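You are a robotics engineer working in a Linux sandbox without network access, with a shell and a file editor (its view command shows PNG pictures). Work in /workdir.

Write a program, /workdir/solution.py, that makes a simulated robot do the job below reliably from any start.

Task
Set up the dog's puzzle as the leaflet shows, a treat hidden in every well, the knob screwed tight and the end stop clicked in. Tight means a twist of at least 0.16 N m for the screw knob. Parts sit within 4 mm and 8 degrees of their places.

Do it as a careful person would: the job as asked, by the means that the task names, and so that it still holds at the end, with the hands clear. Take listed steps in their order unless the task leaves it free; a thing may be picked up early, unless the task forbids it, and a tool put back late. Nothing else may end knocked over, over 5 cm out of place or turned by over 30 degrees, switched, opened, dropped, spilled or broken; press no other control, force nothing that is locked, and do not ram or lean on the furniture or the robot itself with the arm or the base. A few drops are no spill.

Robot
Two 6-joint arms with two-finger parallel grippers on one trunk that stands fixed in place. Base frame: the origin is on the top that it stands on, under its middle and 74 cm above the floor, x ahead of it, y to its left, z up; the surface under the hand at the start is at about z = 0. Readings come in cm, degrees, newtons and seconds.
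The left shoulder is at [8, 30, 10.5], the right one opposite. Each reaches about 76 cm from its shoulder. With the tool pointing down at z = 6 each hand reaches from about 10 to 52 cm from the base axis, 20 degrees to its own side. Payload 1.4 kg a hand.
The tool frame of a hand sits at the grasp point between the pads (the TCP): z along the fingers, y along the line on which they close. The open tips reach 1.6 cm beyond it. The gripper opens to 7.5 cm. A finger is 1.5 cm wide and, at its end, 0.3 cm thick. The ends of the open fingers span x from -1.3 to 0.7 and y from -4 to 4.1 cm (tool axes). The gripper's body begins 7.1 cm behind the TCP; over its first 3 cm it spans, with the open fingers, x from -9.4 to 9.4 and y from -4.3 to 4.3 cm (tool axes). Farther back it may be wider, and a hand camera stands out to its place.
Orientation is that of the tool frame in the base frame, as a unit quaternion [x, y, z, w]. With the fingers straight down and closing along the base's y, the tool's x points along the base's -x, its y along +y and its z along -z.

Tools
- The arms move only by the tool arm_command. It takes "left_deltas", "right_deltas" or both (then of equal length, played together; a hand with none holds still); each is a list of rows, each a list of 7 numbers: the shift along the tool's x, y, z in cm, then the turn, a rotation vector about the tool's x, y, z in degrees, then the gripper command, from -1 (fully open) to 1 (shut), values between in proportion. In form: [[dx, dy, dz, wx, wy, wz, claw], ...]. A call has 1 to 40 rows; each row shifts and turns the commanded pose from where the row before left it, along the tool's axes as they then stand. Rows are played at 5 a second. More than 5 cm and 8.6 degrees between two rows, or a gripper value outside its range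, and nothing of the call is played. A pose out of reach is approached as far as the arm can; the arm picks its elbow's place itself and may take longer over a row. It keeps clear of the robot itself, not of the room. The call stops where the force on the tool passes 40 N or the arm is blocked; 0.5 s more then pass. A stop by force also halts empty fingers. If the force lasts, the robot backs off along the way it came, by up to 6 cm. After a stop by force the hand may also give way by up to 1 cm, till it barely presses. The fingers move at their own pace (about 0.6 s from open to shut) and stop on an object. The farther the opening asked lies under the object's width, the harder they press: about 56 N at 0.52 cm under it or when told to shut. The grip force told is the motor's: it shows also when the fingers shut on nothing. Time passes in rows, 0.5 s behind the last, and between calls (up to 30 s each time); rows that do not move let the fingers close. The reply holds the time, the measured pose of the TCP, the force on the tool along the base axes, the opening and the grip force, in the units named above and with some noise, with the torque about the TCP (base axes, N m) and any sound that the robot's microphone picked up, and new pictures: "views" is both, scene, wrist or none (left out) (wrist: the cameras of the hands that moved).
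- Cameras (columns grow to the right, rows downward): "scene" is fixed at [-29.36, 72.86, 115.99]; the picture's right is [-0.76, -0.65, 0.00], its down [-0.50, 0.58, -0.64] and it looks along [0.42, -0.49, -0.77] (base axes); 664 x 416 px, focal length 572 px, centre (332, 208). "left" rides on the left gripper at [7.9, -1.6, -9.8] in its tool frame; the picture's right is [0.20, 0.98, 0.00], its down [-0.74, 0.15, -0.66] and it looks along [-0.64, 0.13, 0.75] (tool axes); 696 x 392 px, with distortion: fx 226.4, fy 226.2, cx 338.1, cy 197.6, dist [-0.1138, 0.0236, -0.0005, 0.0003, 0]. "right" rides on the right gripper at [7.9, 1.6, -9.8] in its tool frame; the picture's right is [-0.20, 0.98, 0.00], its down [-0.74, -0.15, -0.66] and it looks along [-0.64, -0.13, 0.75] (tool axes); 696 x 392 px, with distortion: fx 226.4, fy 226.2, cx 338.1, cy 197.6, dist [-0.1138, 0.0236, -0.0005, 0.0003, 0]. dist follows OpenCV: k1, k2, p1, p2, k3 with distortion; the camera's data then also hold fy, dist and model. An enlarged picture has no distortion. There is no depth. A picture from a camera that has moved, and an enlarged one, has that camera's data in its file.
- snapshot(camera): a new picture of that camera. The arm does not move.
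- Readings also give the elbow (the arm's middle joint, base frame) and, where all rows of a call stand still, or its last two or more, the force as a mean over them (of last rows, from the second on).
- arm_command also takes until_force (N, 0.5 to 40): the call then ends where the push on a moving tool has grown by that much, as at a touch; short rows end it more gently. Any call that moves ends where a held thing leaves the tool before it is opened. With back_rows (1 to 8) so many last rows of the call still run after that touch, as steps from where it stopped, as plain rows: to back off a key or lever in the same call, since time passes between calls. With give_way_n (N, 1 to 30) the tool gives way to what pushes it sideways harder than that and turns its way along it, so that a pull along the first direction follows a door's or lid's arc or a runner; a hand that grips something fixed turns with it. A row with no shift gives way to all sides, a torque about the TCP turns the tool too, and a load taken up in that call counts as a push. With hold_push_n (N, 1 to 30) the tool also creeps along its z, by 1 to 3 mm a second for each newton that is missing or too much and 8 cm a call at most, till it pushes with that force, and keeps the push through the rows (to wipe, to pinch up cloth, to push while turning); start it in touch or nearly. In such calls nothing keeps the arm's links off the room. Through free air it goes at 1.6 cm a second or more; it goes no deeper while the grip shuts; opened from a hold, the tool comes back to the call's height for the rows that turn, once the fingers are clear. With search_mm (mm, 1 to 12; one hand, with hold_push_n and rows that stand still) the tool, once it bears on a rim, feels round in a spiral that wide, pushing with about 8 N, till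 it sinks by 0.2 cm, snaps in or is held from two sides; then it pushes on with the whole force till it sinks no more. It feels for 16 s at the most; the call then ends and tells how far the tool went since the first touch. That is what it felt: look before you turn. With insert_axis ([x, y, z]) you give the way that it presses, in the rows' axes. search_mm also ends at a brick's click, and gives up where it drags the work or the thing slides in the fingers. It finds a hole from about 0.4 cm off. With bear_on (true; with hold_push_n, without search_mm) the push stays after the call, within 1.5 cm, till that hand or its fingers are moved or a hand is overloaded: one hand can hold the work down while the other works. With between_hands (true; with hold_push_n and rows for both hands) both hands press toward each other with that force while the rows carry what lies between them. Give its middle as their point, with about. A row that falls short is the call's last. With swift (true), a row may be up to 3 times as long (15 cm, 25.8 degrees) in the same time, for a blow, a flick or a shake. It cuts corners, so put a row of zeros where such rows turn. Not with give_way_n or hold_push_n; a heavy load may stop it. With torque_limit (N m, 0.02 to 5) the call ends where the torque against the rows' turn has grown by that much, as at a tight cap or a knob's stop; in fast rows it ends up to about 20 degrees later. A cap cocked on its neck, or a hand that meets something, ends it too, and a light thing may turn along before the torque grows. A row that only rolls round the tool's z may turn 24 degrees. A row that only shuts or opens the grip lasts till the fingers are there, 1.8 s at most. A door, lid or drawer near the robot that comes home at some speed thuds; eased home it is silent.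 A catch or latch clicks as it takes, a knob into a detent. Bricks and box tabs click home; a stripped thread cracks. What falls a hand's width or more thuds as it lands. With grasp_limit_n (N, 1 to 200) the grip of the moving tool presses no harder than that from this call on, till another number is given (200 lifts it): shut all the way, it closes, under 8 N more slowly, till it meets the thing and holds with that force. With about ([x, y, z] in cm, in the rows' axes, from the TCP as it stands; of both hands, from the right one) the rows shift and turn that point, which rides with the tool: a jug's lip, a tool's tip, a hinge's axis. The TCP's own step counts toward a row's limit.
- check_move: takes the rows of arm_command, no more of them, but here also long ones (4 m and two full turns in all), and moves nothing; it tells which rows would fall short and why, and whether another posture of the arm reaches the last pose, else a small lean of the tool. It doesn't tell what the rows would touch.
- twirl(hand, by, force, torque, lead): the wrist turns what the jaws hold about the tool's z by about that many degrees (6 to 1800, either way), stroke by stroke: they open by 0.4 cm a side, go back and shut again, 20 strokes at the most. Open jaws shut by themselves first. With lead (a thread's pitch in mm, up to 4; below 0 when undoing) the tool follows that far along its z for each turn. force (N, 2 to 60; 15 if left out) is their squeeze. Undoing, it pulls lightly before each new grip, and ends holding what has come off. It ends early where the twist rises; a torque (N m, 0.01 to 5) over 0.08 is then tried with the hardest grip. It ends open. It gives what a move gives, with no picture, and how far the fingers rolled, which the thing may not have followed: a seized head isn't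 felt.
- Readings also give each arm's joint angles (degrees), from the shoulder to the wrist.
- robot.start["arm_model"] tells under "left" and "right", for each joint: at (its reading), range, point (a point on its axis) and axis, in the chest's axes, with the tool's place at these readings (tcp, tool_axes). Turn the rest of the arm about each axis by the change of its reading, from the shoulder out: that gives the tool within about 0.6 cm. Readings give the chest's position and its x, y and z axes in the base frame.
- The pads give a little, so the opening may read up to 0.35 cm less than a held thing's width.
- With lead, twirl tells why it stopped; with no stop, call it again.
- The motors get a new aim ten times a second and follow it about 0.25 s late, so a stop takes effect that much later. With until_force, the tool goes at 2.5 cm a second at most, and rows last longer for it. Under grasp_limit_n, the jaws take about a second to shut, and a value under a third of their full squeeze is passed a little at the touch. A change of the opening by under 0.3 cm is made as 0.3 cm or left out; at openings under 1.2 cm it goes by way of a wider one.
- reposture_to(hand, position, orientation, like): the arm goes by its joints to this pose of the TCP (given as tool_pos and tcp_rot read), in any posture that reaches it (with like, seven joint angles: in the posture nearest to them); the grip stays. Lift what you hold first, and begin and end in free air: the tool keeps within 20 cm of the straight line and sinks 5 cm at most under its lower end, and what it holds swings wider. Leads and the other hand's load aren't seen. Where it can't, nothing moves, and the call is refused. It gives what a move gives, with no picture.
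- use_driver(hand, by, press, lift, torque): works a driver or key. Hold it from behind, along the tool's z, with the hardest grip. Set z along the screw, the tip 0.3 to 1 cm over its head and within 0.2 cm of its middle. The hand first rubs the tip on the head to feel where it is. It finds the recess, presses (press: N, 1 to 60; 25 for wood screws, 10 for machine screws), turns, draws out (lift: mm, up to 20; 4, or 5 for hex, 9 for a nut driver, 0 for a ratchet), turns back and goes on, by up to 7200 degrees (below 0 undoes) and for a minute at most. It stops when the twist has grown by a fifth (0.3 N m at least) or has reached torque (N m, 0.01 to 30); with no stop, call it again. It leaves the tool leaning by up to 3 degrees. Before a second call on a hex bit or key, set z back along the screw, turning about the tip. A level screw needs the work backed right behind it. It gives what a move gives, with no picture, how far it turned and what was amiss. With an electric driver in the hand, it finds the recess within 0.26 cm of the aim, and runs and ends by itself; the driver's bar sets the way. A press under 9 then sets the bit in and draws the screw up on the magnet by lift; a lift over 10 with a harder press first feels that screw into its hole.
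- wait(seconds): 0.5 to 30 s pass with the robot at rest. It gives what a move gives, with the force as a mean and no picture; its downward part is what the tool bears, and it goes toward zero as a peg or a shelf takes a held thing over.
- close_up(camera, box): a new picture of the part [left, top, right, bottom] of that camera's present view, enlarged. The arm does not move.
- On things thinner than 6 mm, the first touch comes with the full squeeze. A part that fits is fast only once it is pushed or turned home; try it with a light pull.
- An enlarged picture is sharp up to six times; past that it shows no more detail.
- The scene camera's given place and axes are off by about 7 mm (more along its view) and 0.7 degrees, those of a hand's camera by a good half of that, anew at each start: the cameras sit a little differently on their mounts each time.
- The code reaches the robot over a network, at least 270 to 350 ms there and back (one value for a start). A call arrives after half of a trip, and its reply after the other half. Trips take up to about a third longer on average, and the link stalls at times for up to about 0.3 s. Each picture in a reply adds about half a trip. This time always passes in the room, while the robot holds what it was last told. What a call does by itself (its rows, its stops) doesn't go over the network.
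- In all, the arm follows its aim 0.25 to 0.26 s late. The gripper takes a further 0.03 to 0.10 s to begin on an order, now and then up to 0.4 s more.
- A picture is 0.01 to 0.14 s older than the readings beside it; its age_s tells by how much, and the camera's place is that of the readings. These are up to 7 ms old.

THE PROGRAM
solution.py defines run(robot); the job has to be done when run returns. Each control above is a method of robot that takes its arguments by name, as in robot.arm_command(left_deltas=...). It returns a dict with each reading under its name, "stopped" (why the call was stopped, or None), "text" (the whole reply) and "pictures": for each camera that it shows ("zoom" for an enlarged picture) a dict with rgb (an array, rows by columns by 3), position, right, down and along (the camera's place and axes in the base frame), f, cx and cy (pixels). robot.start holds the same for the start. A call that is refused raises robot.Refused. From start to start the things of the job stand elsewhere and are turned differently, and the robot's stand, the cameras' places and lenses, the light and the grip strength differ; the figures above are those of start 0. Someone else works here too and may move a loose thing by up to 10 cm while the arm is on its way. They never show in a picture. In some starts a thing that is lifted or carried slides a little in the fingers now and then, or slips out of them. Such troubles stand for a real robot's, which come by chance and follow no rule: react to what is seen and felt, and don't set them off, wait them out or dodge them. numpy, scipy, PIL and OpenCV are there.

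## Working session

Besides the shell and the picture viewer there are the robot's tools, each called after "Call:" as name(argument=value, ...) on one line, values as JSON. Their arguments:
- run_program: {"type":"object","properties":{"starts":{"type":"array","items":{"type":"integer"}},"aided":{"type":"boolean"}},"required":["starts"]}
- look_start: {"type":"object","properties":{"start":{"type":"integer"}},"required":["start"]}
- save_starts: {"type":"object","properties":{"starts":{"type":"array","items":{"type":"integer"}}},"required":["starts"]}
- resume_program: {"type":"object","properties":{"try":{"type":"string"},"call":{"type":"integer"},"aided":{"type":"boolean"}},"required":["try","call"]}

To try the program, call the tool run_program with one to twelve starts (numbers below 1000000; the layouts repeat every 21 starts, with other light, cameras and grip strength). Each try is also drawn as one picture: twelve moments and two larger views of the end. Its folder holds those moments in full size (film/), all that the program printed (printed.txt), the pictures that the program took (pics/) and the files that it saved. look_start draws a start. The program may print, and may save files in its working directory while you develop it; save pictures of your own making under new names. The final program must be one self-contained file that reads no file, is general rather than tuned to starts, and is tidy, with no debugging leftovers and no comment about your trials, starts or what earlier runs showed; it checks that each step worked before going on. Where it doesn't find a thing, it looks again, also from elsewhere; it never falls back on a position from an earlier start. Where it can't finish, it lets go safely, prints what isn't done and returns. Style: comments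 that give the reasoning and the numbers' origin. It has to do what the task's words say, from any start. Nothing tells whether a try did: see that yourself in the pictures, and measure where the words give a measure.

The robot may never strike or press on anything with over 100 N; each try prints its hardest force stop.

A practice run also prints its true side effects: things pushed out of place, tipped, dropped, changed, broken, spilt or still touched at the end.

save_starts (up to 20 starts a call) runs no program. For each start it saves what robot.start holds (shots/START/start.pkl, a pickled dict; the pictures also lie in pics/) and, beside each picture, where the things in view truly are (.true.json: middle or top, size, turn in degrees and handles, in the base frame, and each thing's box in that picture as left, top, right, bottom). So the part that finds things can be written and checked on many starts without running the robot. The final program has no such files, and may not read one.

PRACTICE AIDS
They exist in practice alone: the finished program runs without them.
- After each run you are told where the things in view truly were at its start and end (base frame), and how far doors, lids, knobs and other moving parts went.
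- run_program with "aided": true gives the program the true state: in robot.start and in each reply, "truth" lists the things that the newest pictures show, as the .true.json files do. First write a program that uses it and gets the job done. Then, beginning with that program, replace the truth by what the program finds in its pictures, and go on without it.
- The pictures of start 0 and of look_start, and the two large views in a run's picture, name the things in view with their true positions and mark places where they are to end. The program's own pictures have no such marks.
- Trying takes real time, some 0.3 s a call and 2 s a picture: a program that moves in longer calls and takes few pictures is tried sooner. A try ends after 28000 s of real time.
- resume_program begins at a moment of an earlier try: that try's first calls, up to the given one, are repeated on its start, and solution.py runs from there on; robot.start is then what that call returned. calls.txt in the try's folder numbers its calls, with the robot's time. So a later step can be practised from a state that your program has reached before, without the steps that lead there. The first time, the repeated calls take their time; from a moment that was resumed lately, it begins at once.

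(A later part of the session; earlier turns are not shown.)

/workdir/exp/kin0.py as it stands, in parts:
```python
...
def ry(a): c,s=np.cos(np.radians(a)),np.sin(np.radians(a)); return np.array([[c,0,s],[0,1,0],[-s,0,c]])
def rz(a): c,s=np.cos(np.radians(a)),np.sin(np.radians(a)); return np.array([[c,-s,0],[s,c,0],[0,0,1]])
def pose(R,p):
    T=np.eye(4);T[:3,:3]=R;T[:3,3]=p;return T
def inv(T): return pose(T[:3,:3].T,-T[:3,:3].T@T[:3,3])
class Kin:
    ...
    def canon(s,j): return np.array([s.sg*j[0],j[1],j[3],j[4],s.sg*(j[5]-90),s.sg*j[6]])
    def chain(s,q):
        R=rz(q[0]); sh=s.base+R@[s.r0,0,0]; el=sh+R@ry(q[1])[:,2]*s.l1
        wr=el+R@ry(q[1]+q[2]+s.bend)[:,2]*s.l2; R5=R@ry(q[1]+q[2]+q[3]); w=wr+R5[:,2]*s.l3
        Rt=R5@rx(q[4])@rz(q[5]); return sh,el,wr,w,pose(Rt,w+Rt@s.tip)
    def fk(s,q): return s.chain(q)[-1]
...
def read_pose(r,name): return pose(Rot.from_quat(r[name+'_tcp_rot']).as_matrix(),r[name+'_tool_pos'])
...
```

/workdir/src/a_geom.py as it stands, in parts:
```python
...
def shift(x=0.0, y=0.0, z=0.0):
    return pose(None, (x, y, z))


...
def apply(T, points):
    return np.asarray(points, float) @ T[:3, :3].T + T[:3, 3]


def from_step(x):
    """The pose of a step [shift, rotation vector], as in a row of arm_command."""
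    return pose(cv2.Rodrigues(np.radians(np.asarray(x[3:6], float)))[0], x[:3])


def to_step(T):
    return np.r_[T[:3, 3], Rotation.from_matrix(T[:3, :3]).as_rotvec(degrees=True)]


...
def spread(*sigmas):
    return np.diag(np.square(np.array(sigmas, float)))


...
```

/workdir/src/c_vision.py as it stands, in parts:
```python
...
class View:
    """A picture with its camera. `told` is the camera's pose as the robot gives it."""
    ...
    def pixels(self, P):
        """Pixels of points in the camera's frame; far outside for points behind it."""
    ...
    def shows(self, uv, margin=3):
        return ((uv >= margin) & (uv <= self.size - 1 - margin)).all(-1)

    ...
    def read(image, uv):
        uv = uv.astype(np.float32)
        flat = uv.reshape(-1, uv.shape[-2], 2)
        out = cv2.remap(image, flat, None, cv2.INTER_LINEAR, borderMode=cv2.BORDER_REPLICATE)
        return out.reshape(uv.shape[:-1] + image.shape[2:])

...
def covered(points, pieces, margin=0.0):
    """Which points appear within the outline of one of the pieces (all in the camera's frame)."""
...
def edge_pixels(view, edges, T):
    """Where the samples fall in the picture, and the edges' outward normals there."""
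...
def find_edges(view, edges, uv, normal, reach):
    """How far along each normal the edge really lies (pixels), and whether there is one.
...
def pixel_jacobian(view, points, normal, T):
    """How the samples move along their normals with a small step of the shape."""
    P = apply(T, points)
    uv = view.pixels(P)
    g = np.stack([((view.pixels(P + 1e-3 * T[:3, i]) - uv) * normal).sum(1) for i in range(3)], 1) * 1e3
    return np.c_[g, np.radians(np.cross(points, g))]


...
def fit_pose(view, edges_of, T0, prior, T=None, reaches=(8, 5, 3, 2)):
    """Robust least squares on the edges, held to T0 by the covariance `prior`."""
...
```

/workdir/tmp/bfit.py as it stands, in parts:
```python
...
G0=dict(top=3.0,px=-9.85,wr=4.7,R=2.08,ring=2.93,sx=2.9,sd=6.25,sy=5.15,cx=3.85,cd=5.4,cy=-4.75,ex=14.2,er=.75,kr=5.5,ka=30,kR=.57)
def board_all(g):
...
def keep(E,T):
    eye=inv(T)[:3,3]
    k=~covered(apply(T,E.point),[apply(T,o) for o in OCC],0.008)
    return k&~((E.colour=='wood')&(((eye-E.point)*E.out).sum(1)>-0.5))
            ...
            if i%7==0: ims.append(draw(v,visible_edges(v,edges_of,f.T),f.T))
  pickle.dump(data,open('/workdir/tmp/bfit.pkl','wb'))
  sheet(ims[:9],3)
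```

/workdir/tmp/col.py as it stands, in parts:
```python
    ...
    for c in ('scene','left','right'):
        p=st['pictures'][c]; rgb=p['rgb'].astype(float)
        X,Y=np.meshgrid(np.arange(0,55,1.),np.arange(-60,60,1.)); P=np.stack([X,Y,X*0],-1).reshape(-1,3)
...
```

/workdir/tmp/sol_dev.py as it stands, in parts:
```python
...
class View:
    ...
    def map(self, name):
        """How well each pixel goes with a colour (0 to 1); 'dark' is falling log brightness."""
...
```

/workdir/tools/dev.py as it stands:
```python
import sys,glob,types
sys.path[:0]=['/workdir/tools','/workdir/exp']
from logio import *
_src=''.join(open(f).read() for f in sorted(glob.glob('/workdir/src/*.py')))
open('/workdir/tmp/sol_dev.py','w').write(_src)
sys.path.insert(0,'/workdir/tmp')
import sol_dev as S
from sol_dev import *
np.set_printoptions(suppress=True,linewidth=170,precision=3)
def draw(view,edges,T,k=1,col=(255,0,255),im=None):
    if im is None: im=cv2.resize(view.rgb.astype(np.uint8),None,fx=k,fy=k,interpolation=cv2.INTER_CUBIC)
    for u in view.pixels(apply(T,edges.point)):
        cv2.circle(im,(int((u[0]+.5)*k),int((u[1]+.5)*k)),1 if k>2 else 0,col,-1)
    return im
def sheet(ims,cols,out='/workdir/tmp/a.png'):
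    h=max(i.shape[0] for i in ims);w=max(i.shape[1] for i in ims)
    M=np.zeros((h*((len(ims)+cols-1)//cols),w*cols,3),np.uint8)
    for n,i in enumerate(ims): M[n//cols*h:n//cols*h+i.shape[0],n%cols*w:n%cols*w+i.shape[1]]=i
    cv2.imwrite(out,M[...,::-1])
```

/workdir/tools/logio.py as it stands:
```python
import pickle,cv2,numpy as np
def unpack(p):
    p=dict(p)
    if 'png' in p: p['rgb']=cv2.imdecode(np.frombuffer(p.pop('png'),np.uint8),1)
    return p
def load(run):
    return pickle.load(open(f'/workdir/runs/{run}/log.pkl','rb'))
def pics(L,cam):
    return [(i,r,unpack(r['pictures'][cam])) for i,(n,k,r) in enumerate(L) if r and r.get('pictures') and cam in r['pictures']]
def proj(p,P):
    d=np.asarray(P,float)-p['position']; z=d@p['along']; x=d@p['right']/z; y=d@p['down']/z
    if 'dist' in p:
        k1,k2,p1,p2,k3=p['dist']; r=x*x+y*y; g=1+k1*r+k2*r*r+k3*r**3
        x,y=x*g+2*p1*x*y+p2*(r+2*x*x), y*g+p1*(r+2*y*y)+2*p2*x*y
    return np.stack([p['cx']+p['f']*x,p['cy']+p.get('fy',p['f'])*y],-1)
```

View /workdir/tmp/a.png

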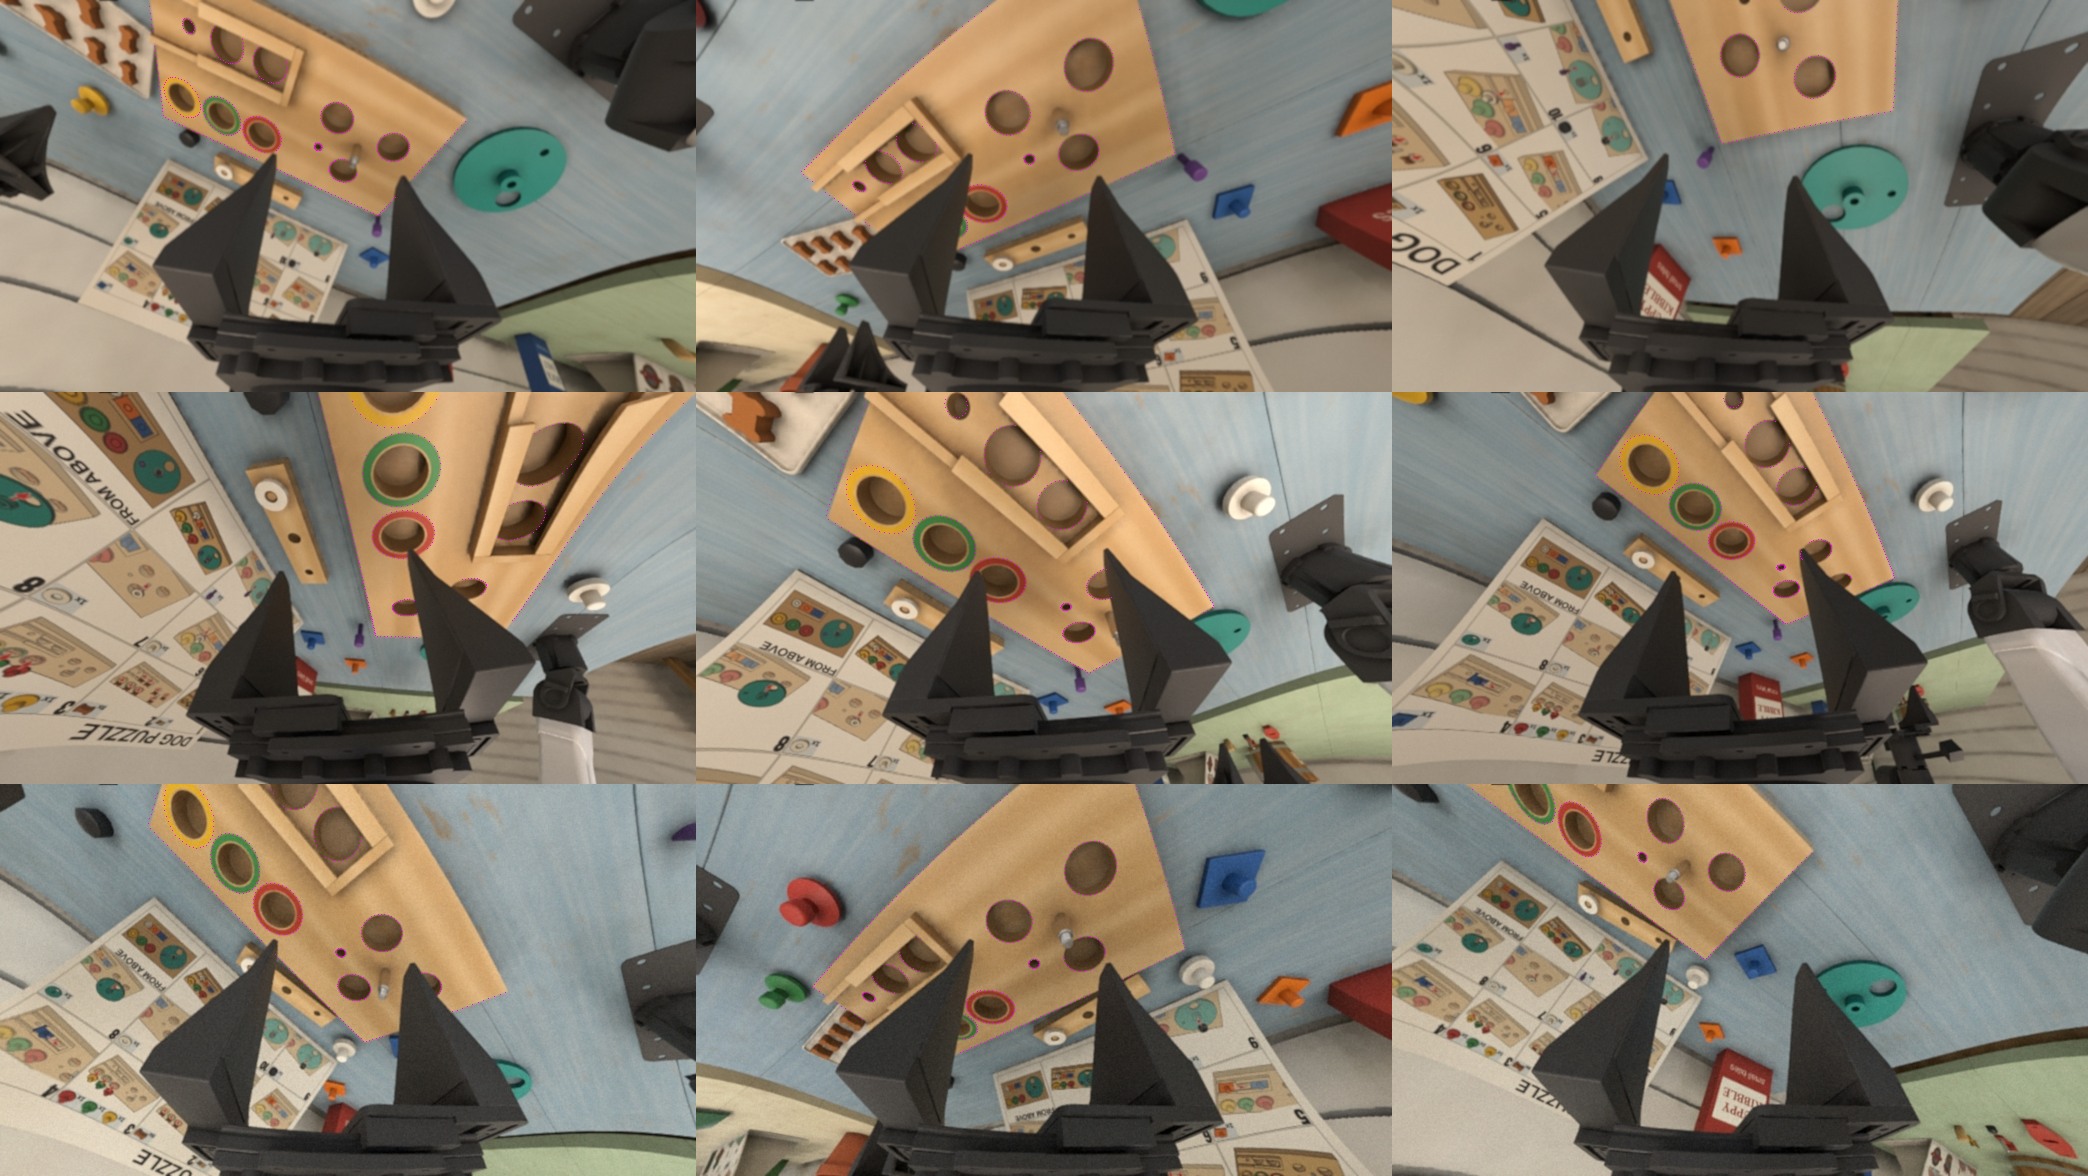

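```bash
cd /workdir; cat > tmp/bba.py <<'EOF'
from bfit import *
import bfit
data=pickle.load(open('/workdir/tmp/bfit.pkl','rb'))
logs={r:load(r) for r in set(d[0] for d in data)}
V=[]
for run,name,i,B,T,white,grip,c,sh in data:
    v=View(unpack(logs[run][i][2]['pictures'][name]),white); v.gripper=grip
    for k in list(v.map('dark') is None or [] ): pass
    V.append([v,T]); v._maps={}
G=dict(G0); keys=[k for k in G if k!='top']
for it in range(3):
    H=np.zeros((len(keys),)*2); g=np.zeros(len(keys)); E=board_all(G); res=[]
    D=[(board_all({**G,k:G[k]+.01}).point-E.point)/.01 for k in keys]
    for w in V:
        v,T=w; eo=lambda T:E[keep(E,T)]
        f=fit_pose(v,eo,T,spread(1,1,1,3,3,3),reaches=(3,2)); T=w[1]=f.T; w[2:]=[f]
        P=apply(T,E.point); k=keep(E,T)&v.shows(v.pixels(P),5)&~covered(P,v.gripper,.012)
        e=E[k]; uv,n=edge_pixels(v,e,T); off,good=find_edges(v,e,uv,n,2); wt=good/(1+(off/.7)**2)**2
        J=pixel_jacobian(v,e.point,n,T); Jg=np.stack([(J[:,:3]*d[k]).sum(1) for d in D],1)
        A=J.T@(J*wt[:,None])+1e-3*np.eye(6); C=J.T@(Jg*wt[:,None]); 
        H+=Jg.T@(Jg*wt[:,None])-C.T@np.linalg.solve(A,C); g+=Jg.T@(wt*off)-C.T@np.linalg.solve(A,J.T@(wt*off)); res+=list(off[good]); v._maps={}
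    for k,d in zip(keys,np.linalg.solve(H,g)): G[k]+=d
    print({k:round(float(x),3) for k,x in G.items()},np.std(res),np.median(np.abs(res)))
out=[]
for d,w in zip(data,V):
    run,name,i,B=d[:4]; r=logs[run][i][2]
    out.append(dict(run=run,name=name,B=B,T=w[1],info=w[2].information,told=w[0].told,r={k:x for k,x in r.items() if k!='pictures'},start={k:x for k,x in logs[run][0][2].items() if k!='pictures'},share=w[2].share))
pickle.dump(out,open('/workdir/tmp/cal.pkl','wb'))
EOF
cd tmp; python3 bba.py
cat > cal.py <<'EOF'
import sys; sys.path.insert(0,'/workdir/tools')
from dev import *
from kin0 import Kin,read_pose
from scipy.optimize import least_squares
D=pickle.load(open('/workdir/tmp/cal.pkl','rb'))
def grav(k,q):
    sh,el,wr,w,T=k.chain(q); ax=rz(q[0])[:,1]; R5=rz(q[0])@ry(q[1:4].sum())
    hand=apply(T,[-3.5,0,-10]); pts=[((sh+el)/2,1.5),((el+wr)/2,1.0),((wr+w)/2,.5),(hand,1.0)]
    t=lambda o,a,ps:sum(m*np.cross(p-o,[0,0,-.098])@a for p,m in ps)
    return np.array([0,t(sh,ax,pts),t(el,ax,pts[1:]),t(wr,ax,pts[2:]),t(w,R5[:,0],pts[3:]),t(w,T[:3,2],pts[3:])])
def run(mode):
  for rn in sorted(set(d['run'] for d in D)):
    obs=[d for d in D if d['run']==rn]; K={n:Kin(obs[0]['start'],n) for n in ('left','right')}
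    for d in obs:
        k=K[d['name']]; d['q']=k.canon(d['r'][d['name']+'_joint angles']); d['g']=grav(k,d['q']); d['Tr']=read_pose(d['r'],d['name']); d['M']=inv(d['Tr'])@d['told']; d['F0']=inv(k.fk(d['q']))
    N=30
    sg=np.array([2]*6+[.4]*3+[.6]*3+[1e-6,.5,.5,1,2,2]+[1e-6]*6+[1e-6]*6)
    if 'noflex' in mode: sg[12:18]=1e-6
    if 'gain' in mode: sg[18:24]=2
    if 'base' in mode: sg[24:30]=[.5,.5,.5,1,1,1]
    def model(d,x):
        k=K[d['name']]; q=d['q']+x[:6]+x[12:18]*d['g']+x[18:24]*(d['q']-[0,15,85,75,0,0])/57
        Bs=shift(*k.base)
        return Bs@from_step(x[24:30])@inv(Bs)@k.fk(q)@d['F0']@d['Tr']@d['M']@from_step(x[6:12])
    def res(X,raw=False):
        out=[]
        for d in obs:
            x=X[4:4+N] if d['name']=='left' else X[4+N:]
            B=d['B']@pose(rz(X[3]),X[:3]); 
            e=to_step(inv(model(d,x)@inv(d['M']))@B@inv(d['T'])@inv(d['M']))
            out.append(e if raw else e/[.07,.07,.07,.2,.2,.2])
        if raw: return np.array(out)
        return np.r_[np.concatenate(out),X[:4]/[.03,.03,.3,.3],X[4:4+N]/sg,X[4+N:]/sg]
    s=least_squares(res,np.zeros(4+2*N),x_scale=np.r_[[.03,.03,.3,.3],sg,sg],loss='soft_l1',max_nfev=15); e=res(s.x,True)
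    print(mode,rn,'rms',e.std(0),'board',s.x[:4])
    if mode=='flex':
      for x in (s.x[4:4+N],s.x[4+N:]): print('   off',x[:6].round(2),'mount',x[6:12].round(2),'flex',x[12:18].round(2))
      if rn.endswith('t0'): print(np.c_[e,[d['q'] for d in obs]].round(2)[:22])
for m in ('noflex','flex','gain','base','gain base'): run(m)
EOF
python3 cal.py
```

```text
{'top': 3.0, 'px': -9.803, 'wr': 4.692, 'R': 2.069, 'ring': 2.92, 'sx': 2.971, 'sd': 6.288, 'sy': 5.196, 'cx': 3.976, 'cd': 5.437, 'cy': -4.709, 'ex': 14.248, 'er': 0.74, 'kr': 5.491, 'ka': 30.042, 'kR': 0.534} 0.4195175752513762 0.20929394662380219Traceback (most recent call last):
  File "/workdir/tmp/bba.py", line 15, in <module>
    v,T=w; eo=lambda T:E[keep(E,T)]
    ^^^
ValueError: too many values to unpack (expected 2)
Traceback (most recent call last):
  File "/workdir/tmp/cal.py", line 5, in <module>
    D=pickle.load(open('/workdir/tmp/cal.pkl','rb'))
                  ~~~~^^^^^^^^^^^^^^^^^^^^^^^^^^^^^
FileNotFoundError: [Errno 2] No such file or directory: '/workdir/tmp/cal.pkl'
```

```bash
cd /workdir/tmp; sed -i 's/v,T=w; eo/v,T=w[:2]; eo/' bba.py; python3 bba.py; python3 cal.py
```

```text
{'top': 3.0, 'px': -9.803, 'wr': 4.692, 'R': 2.069, 'ring': 2.92, 'sx': 2.971, 'sd': 6.288, 'sy': 5.196, 'cx': 3.976, 'cd': 5.437, 'cy': -4.709, 'ex': 14.248, 'er': 0.74, 'kr': 5.491, 'ka': 30.042, 'kR': 0.534} 0.4195175752513762 0.20929394662380219
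{'top': 3.0, 'px': -9.791, 'wr': 4.693, 'R': 2.068, 'ring': 2.919, 'sx': 2.995, 'sd': 6.297, 'sy': 5.207, 'cx': 4.008, 'cd': 5.444, 'cy': -4.699, 'ex': 14.258, 'er': 0.749, 'kr': 5.493, 'ka': 30.03, 'kR': 0.528} 0.26801461488733097 0.11071780323982239
{'top': 3.0, 'px': -9.79, 'wr': 4.693, 'R': 2.067, 'ring': 2.919, 'sx': 3.0, 'sd': 6.299, 'sy': 5.208, 'cx': 4.014, 'cd': 5.446, 'cy': -4.697, 'ex': 14.253, 'er': 0.755, 'kr': 5.493, 'ka': 30.022, 'kR': 0.527} 0.2483817923394309 0.10440458357334137Traceback (most recent call last):
  File "/workdir/tmp/cal.py", line 39, in <module>
    for m in ('noflex','flex','gain','base','gain base'): run(m)
                                                          ~~~^^^
  File "/workdir/tmp/cal.py", line 15, in run
    k=K[d['name']]; d['q']=k.canon(d['r'][d['name']+'_joint angles']); d['g']=grav(k,d['q']); d['Tr']=read_pose(d['r'],d['name']); d['M']=inv(d['Tr'])@d['told']; d['F0']=inv(k.fk(d['q']))
                                   ~~~~~~^^^^^^^^^^^^^^^^^^^^^^^^^^^
KeyError: 'left_joint angles'
```

```bash
cd /workdir/tmp; python3 - <<'EOF'
import sys; sys.path.insert(0,'/workdir/tools')
from dev import *
from kin0 import read_pose
L=load('005_start0'); print(L[10][0],L[10][2].keys(), L[10][2]['text']); print(L[9][2]['text'][-420:])
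for n in ('left','right'):
  for rn in ('005_start0','005_start11','005_start13'):
    L=load(rn); M=[to_step(inv(read_pose(L[i-1][2],n))@View(p).told) for i,r,p in pics(L,n)[2:]]
    print(n,np.mean(M,0),np.std(M,0))
EOF
sed -i "s/r=logs\[run\]\[i\]\[2\]$/r=logs[run][i-1][2]/" bba.py; sed -i 's/^G=dict(G0)/G=dict(G0,px=-9.8,sx=3,sd=6.3,sy=5.2,cx=4.0,cd=5.45,cy=-4.7,ex=14.25)/; s/for it in range(3)/for it in range(2)/' bba.py;  python3 bba.py | tail -1; python3 cal.py
```

```text
snapshot dict_keys(['stopped', 'text', 'taken', 'truth', 'pictures']) taken
014]
right_contact_force: [-0.1, -0.1, 0.2]
right_mean force: [-0.21, 0.41, -0.13]
right_torque: [-0.01, 0.01, 0.02]
right_finger_gap: 7.51
right_grasp_force: 0.2
right_joint angles: [0.6, 26.2, 0.0, 73.8, 81.5, 89.6, 0.7]
right_elbow: [19.68, -29.89, 34.2]
left joints allow a turn about the tool's z of: [180.0, -60.0]
chest position: [-0.0, 0.01, 10.49]
chest axes: [[1.0, 0.0, 0.0], [0.0, 1.0, 0.0], [0.0, 0.0, 1.0]]
left [  7.844  -1.634  -9.715 -34.321 -27.949  74.643] [0.025 0.027 0.016 0.052 0.044 0.055]
left [  7.844  -1.647  -9.712 -34.366 -27.922  74.71 ] [0.027 0.018 0.018 0.07  0.048 0.041]
left [  7.896  -1.605  -9.701 -34.34  -27.989  74.596] [0.039 0.034 0.016 0.08  0.084 0.048]
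right [  7.807   1.611  -9.795 -29.503 -36.172  96.795] [0.021 0.027 0.019 0.054 0.047 0.053]
right [  7.805   1.626  -9.783 -29.554 -36.229  96.805] [0.029 0.03  0.015 0.052 0.079 0.056]
right [  7.925   1.656  -9.809 -29.455 -36.152  96.758] [0.026 0.04  0.02  0.074 0.072 0.051]
{'top': 3.0, 'px': -9.79, 'wr': 4.693, 'R': 2.068, 'ring': 2.919, 'sx': 3.001, 'sd': 6.3, 'sy': 5.208, 'cx': 4.015, 'cd': 5.447, 'cy': -4.697, 'ex': 14.247, 'er': 0.759, 'kr': 5.492, 'ka': 30.026, 'kR': 0.528} 0.24626407059425948 0.10616835951805115
noflex 005_start0 rms [0.076 0.082 0.078 0.179 0.193 0.2  ] board [-0.028 -0.916  0.994  0.08 ]
noflex 005_start11 rms [0.059 0.076 0.071 0.109 0.137 0.202] board [-0.41   0.023  0.687  0.76 ]
noflex 005_start13 rms [0.057 0.099 0.13  0.182 0.228 0.214] board [ 0.449  0.007  0.824 -1.721]
flex 005_start0 rms [0.071 0.082 0.078 0.158 0.102 0.199] board [-0.028 -0.854  0.422  0.042]
   off [ 0.61  0.38 -0.02  3.48 -0.41 -1.1 ] mount [-0.1   0.02  0.19 -0.02 -0.3  -0.32] flex [-0.    0.02 -0.08  1.09 -0.22  0.89]
   off [-0.   -0.33 -0.25  1.06 -1.37 -2.34] mount [-0.36 -0.05  0.08 -0.05 -0.28 -0.25] flex [0.   0.03 0.17 0.68 0.02 0.25]
[[ -0.01   0.01  -0.06   0.21  -0.04  -0.28 -21.8   10.5   91.3   78.7    0.4   -0.2 ]
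 [ -0.16   0.1   -0.01   0.07  -0.23  -0.   -42.3   24.4   68.    69.9    1.7  -89.6 ]
 [ -0.03  -0.06   0.07   0.    -0.04   0.22 -40.3   19.2   77.3   65.8    0.3   -0.3 ]
 [  0.11  -0.03  -0.08   0.08  -0.02   0.13 -23.4   18.4   79.6   81.5    0.1  -53.8 ]
 [  0.     0.07   0.13  -0.41   0.19   0.02 -60.4   29.2   52.8   79.7   -0.    -0.3 ]
 [  0.09   0.02   0.06  -0.21  -0.1    0.26 -42.9   -8.7   93.1   81.3    2.1  -55.3 ]
 [ -0.02   0.14  -0.01  -0.1    0.05  -0.3  -48.5   22.9   73.2   83.4    0.3   -0.1 ]
 [  0.09  -0.04   0.21   0.23   0.14  -0.27 -65.2   15.8   83.3   83.7    0.4   66.2 ]
 [ -0.05  -0.12   0.08  -0.16   0.15   0.35 -55.2   16.9   64.    80.1   -0.1    0.5 ]
 [ -0.23  -0.01   0.04  -0.49  -0.24   0.06 -37.1    1.    97.6   81.4    0.1   86.  ]
 [ -0.05  -0.1   -0.11   0.09  -0.09   0.22 -29.4   17.4   81.5   69.1   -0.1    0.5 ]
 [  0.05   0.09   0.13  -0.04   0.03  -0.31 -55.5   13.1   87.4   82.1    0.5   45.  ]
 [ -0.02  -0.03  -0.04  -0.1    0.07   0.07 -41.8   16.4   81.8   81.8    0.2    0.7 ]
 [  0.03  -0.08   0.18   0.14  -0.02  -0.19 -61.8    4.9   87.5   80.9   -0.8   65.4 ]
 [ -0.03  -0.06  -0.02  -0.02  -0.04   0.22 -29.7   -2.1  102.    70.8   -0.4    1.1 ]
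 [  0.1   -0.08  -0.19   0.18  -0.1    0.1  -16.1   25.4   71.    83.1   -0.2  -52.5 ]
 [ -0.03   0.07  -0.06   0.04   0.05  -0.28 -27.9   12.6   89.1   80.    -0.    -0.1 ]
 [  0.02   0.08  -0.01  -0.01   0.06  -0.21 -45.9   17.8   72.4   83.6   -0.1   15.1 ]
 [ -0.06  -0.06  -0.04   0.    -0.12   0.07 -28.9   10.8   85.4   84.    -0.1    0.6 ]
 [  0.16   0.01  -0.02   0.32   0.06   0.19 -14.1   -6.9   94.2   76.5    2.7  -73.5 ]
 [ -0.02   0.18  -0.03  -0.04   0.02  -0.2  -41.8   39.8   50.1   80.2    0.4   -0.2 ]
 [  0.01   0.03  -0.    -0.02   0.17  -0.08 -42.    11.8   89.8   79.2    0.2    2.8 ]]
flex 005_start11 rms [0.054 0.077 0.059 0.099 0.101 0.198] board [-0.411  0.011  0.413  0.767]
   off [ 1.12  0.2   0.52  1.49 -0.52 -2.69] mount [-0.42 -0.07  0.78 -0.38  0.15  0.12] flex [-0.    0.02 -0.01  0.48 -0.35  1.55]
   off [ 0.72 -1.53  0.53 -1.88 -1.5  -1.74] mount [-0.18 -0.08  0.57  0.43  0.16  0.08] flex [0.   0.1  0.08 0.27 0.44 0.48]
flex 005_start13 rms [0.051 0.103 0.13  0.173 0.2   0.212] board [ 0.412 -0.002  0.463 -1.642]
   off [-1.69  0.01 -0.38 -0.95 -0.72 -1.4 ] mount [ 0.13  0.46 -0.09  0.64  0.17 -0.05] flex [-0.    0.07 -0.07  0.43 -0.93  0.42]
   off [-0.7   0.42 -1.34  1.86  2.49  1.62] mount [ 0.2  -0.11  0.19  0.05 -0.07 -0.04] flex [0.   0.05 0.19 0.56 1.83 0.02]
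gain 005_start0 rms [0.074 0.093 0.08  0.146 0.108 0.206] board [-0.013 -0.419  0.289  0.005]
gain 005_start11 rms [0.048 0.068 0.06  0.106 0.105 0.201] board [-0.048  0.008  0.376  0.37 ]
gain 005_start13 rms [0.049 0.08  0.125 0.168 0.206 0.246] board [ 0.128  0.023  0.403 -1.335]
base 005_start0 rms [0.05  0.069 0.034 0.094 0.072 0.174] board [-0.    -0.003  0.238 -0.026]
base 005_start11 rms [0.057 0.065 0.027 0.065 0.077 0.183] board [-0.001 -0.     0.203  0.092]
base 005_start13 rms [0.039 0.052 0.027 0.071 0.065 0.159] board [ 0.001 -0.     0.206 -0.161]
gain base 005_start0 rms [0.046 0.067 0.027 0.085 0.058 0.152] board [-0.    -0.003  0.19  -0.033]
gain base 005_start11 rms [0.03  0.054 0.023 0.052 0.061 0.141] board [-0.001  0.     0.129  0.093]
gain base 005_start13 rms [0.035 0.05  0.025 0.065 0.059 0.13 ] board [ 0.001 -0.     0.199 -0.163]
```

```bash
cd /workdir/tmp; python3 - <<'EOF'
s=open('cal.py').read()
s=s.replace("    N=30\n","""    prev={}
    for d in obs:
        p=prev.get(d['name'],(d['q'],np.zeros(6))); d['dir']=np.clip(p[1]+(d['q']-p[0])/1.0,-1,1); prev[d['name']]=(d['q'],d['dir'])
    obs=[d for i,d in enumerate(obs) if i%22]
    N=36
""").replace("+[1e-6]*6+[1e-6]*6)","+[1e-6]*6+[1e-6]*6+[.3]*6)").replace("q=d['q']+x[:6]","q=d['q']+x[30:36]*d['dir']+x[:6]")
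s=s.replace("e/[.07,.07,.07,.2,.2,.2]","e/[.03,.03,.03,.06,.06,.06]").replace("if mode=='flex':","if True:").replace("'flex',x[12:18].round(2))","'flex',x[12:18].round(2),'\\n       gain',x[18:24].round(2),'base',x[24:30].round(2),'lash',x[30:].round(2))").replace("if rn.endswith('t0'): print","if 0: print")
s=s.replace("for m in ('noflex','flex','gain','base','gain base')","for m in ('base','gain base')").replace("B=d['B']@pose(rz(X[3]),X[:3])","B=d['B']@pose(rz(X[3]),X[:3]+[0,0,.2])")
open('cal.py','w').write(s)
EOF
python3 cal.py
```

```text
base 005_start0 rms [0.127 0.11  0.073 0.131 0.175 0.086] board [-0.    -0.003 -0.068 -0.043]
   off [ 1.05  0.83  0.24  1.82  0.09 -0.39] mount [-0.08  0.2  -0.02  0.1  -0.15 -0.13] flex [0.   0.01 0.09 0.26 0.06 0.01] 
       gain [-0. -0. -0.  0. -0. -0.] base [ 0.39 -0.04  0.21  0.32 -0.16  0.26] lash [-0.14 -0.05  0.01 -0.03 -0.02 -0.04]
   off [-0.33  0.5   0.12  0.37 -0.94 -2.62] mount [-0.31  0.02 -0.    0.08 -0.02 -0.13] flex [-0.    0.02  0.07  0.3   0.03  0.  ] 
       gain [-0. -0. -0.  0.  0.  0.] base [ 0.35 -0.09 -0.02  0.08  0.19 -0.08] lash [-0.12 -0.02  0.01 -0.04  0.   -0.03]
base 005_start11 rms [0.044 0.056 0.034 0.064 0.079 0.078] board [-0.002  0.001  0.119  0.104]
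   off [ 0.44  0.97  0.75  0.82  0.11 -2.58] mount [-0.45  0.17  0.56 -0.37  0.23  0.16] flex [0.   0.   0.04 0.38 0.71 0.12] 
       gain [-0. -0. -0.  0. -0. -0.] base [ 0.38  0.06 -0.13  0.14 -0.71  0.11] lash [-0.18 -0.03  0.    0.01 -0.01 -0.03]
   off [-0.03  0.1   0.23 -1.94 -2.31 -1.77] mount [-0.27  0.12  0.54  0.46  0.1   0.07] flex [-0.    0.05 -0.04  0.37 -0.03  0.05] 
       gain [ 0.  0.  0.  0. -0. -0.] base [-0.65 -0.54 -0.2  -0.36 -0.78 -0.01] lash [-0.14 -0.02  0.01 -0.   -0.04 -0.07]
base 005_start13 rms [0.026 0.019 0.024 0.057 0.047 0.033] board [ 0.001 -0.     0.123 -0.164]
   off [ 0.27  0.83 -0.62 -1.39  0.84 -1.02] mount [ 0.13  0.47 -0.1   0.56  0.39  0.09] flex [0.   0.04 0.07 0.27 1.8  0.77] 
       gain [-0.  0. -0.  0.  0.  0.] base [-0.74  0.1   0.02  0.4  -1.4   0.07] lash [-0.15 -0.04 -0.02 -0.03 -0.   -0.05]
   off [ 0.34  0.79 -0.75  2.39  1.62  1.34] mount [ 0.16 -0.11  0.13 -0.06 -0.05 -0.02] flex [0.   0.04 0.09 0.4  0.71 0.94] 
       gain [-0. -0.  0. -0.  0.  0.] base [ 0.94  0.21 -0.45  0.08 -1.21  0.08] lash [-0.15 -0.04 -0.   -0.03 -0.01 -0.03]
gain base 005_start0 rms [0.043 0.029 0.021 0.09  0.096 0.065] board [-0.001 -0.007  0.069  0.009]
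   off [ 0.41  0.14  0.42  2.51  0.29 -1.13] mount [-0.07  0.21  0.06  0.01 -0.19 -0.26] flex [0.   0.02 0.12 0.99 0.54 0.06] 
       gain [-0.08  0.17 -0.38  0.9  -0.05  0.01] base [ 1.11  0.09 -0.05  0.33 -0.7   0.1 ] lash [-0.15 -0.05  0.02 -0.07 -0.08 -0.03]
   off [-0.15  0.21  0.07  0.75 -1.95 -2.44] mount [-0.38  0.07  0.01  0.01 -0.27 -0.28] flex [-0.    0.06  0.08  0.71  0.35  0.05] 
       gain [-0.04 -0.22  0.09  0.3  -0.    0.07] base [ 0.73 -0.2  -0.14 -0.13 -0.65 -0.04] lash [-0.18 -0.02 -0.   -0.03 -0.   -0.07]
gain base 005_start11 rms [0.027 0.035 0.023 0.051 0.059 0.073] board [-0.001  0.001  0.082  0.098]
   off [ 0.23  0.47  0.81  0.86  0.08 -2.58] mount [-0.45  0.11  0.66 -0.36  0.21  0.14] flex [0.   0.07 0.02 0.5  0.96 0.11] 
       gain [-0.33 -0.47 -0.    0.55 -0.09  0.03] base [ 0.38  0.05 -0.09  0.12 -0.72  0.06] lash [-0.14 -0.04  0.   -0.02 -0.01 -0.05]
   off [ 0.07  0.04  0.27 -1.95 -2.09 -1.69] mount [-0.26 -0.01  0.49  0.35  0.09  0.06] flex [ 0.    0.05 -0.03  0.39  0.14  0.06] 
       gain [-0.01  0.04  0.18  0.22 -0.03 -0.04] base [-0.54 -0.47 -0.14 -0.25 -0.58  0.02] lash [-0.14 -0.02 -0.02 -0.01 -0.02 -0.05]
gain base 005_start13 rms [0.025 0.019 0.026 0.062 0.082 0.034] board [ 0.001 -0.     0.116 -0.147]
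   off [ 0.33  0.83 -0.69 -1.6   1.04 -0.94] mount [ 0.11  0.5  -0.11  0.64  0.5   0.18] flex [0.   0.04 0.1  0.35 1.61 0.69] 
       gain [-0.05  0.01 -0.02  0.26  0.49  0.02] base [-0.78  0.13  0.04  0.43 -1.46  0.08] lash [-0.16 -0.06 -0.02 -0.04 -0.04 -0.05]
   off [ 0.38  0.45 -0.32  2.47  1.61  1.35] mount [ 0.16 -0.12  0.14 -0.08 -0.05 -0.02] flex [-0.    0.09 -0.02  0.45  0.65  1.39] 
       gain [-0.03 -0.37  0.05 -0.18  0.44  0.02] base [ 0.95  0.19 -0.47  0.08 -1.22  0.09] lash [-0.15 -0.04 -0.01 -0.01 -0.01 -0.04]
```

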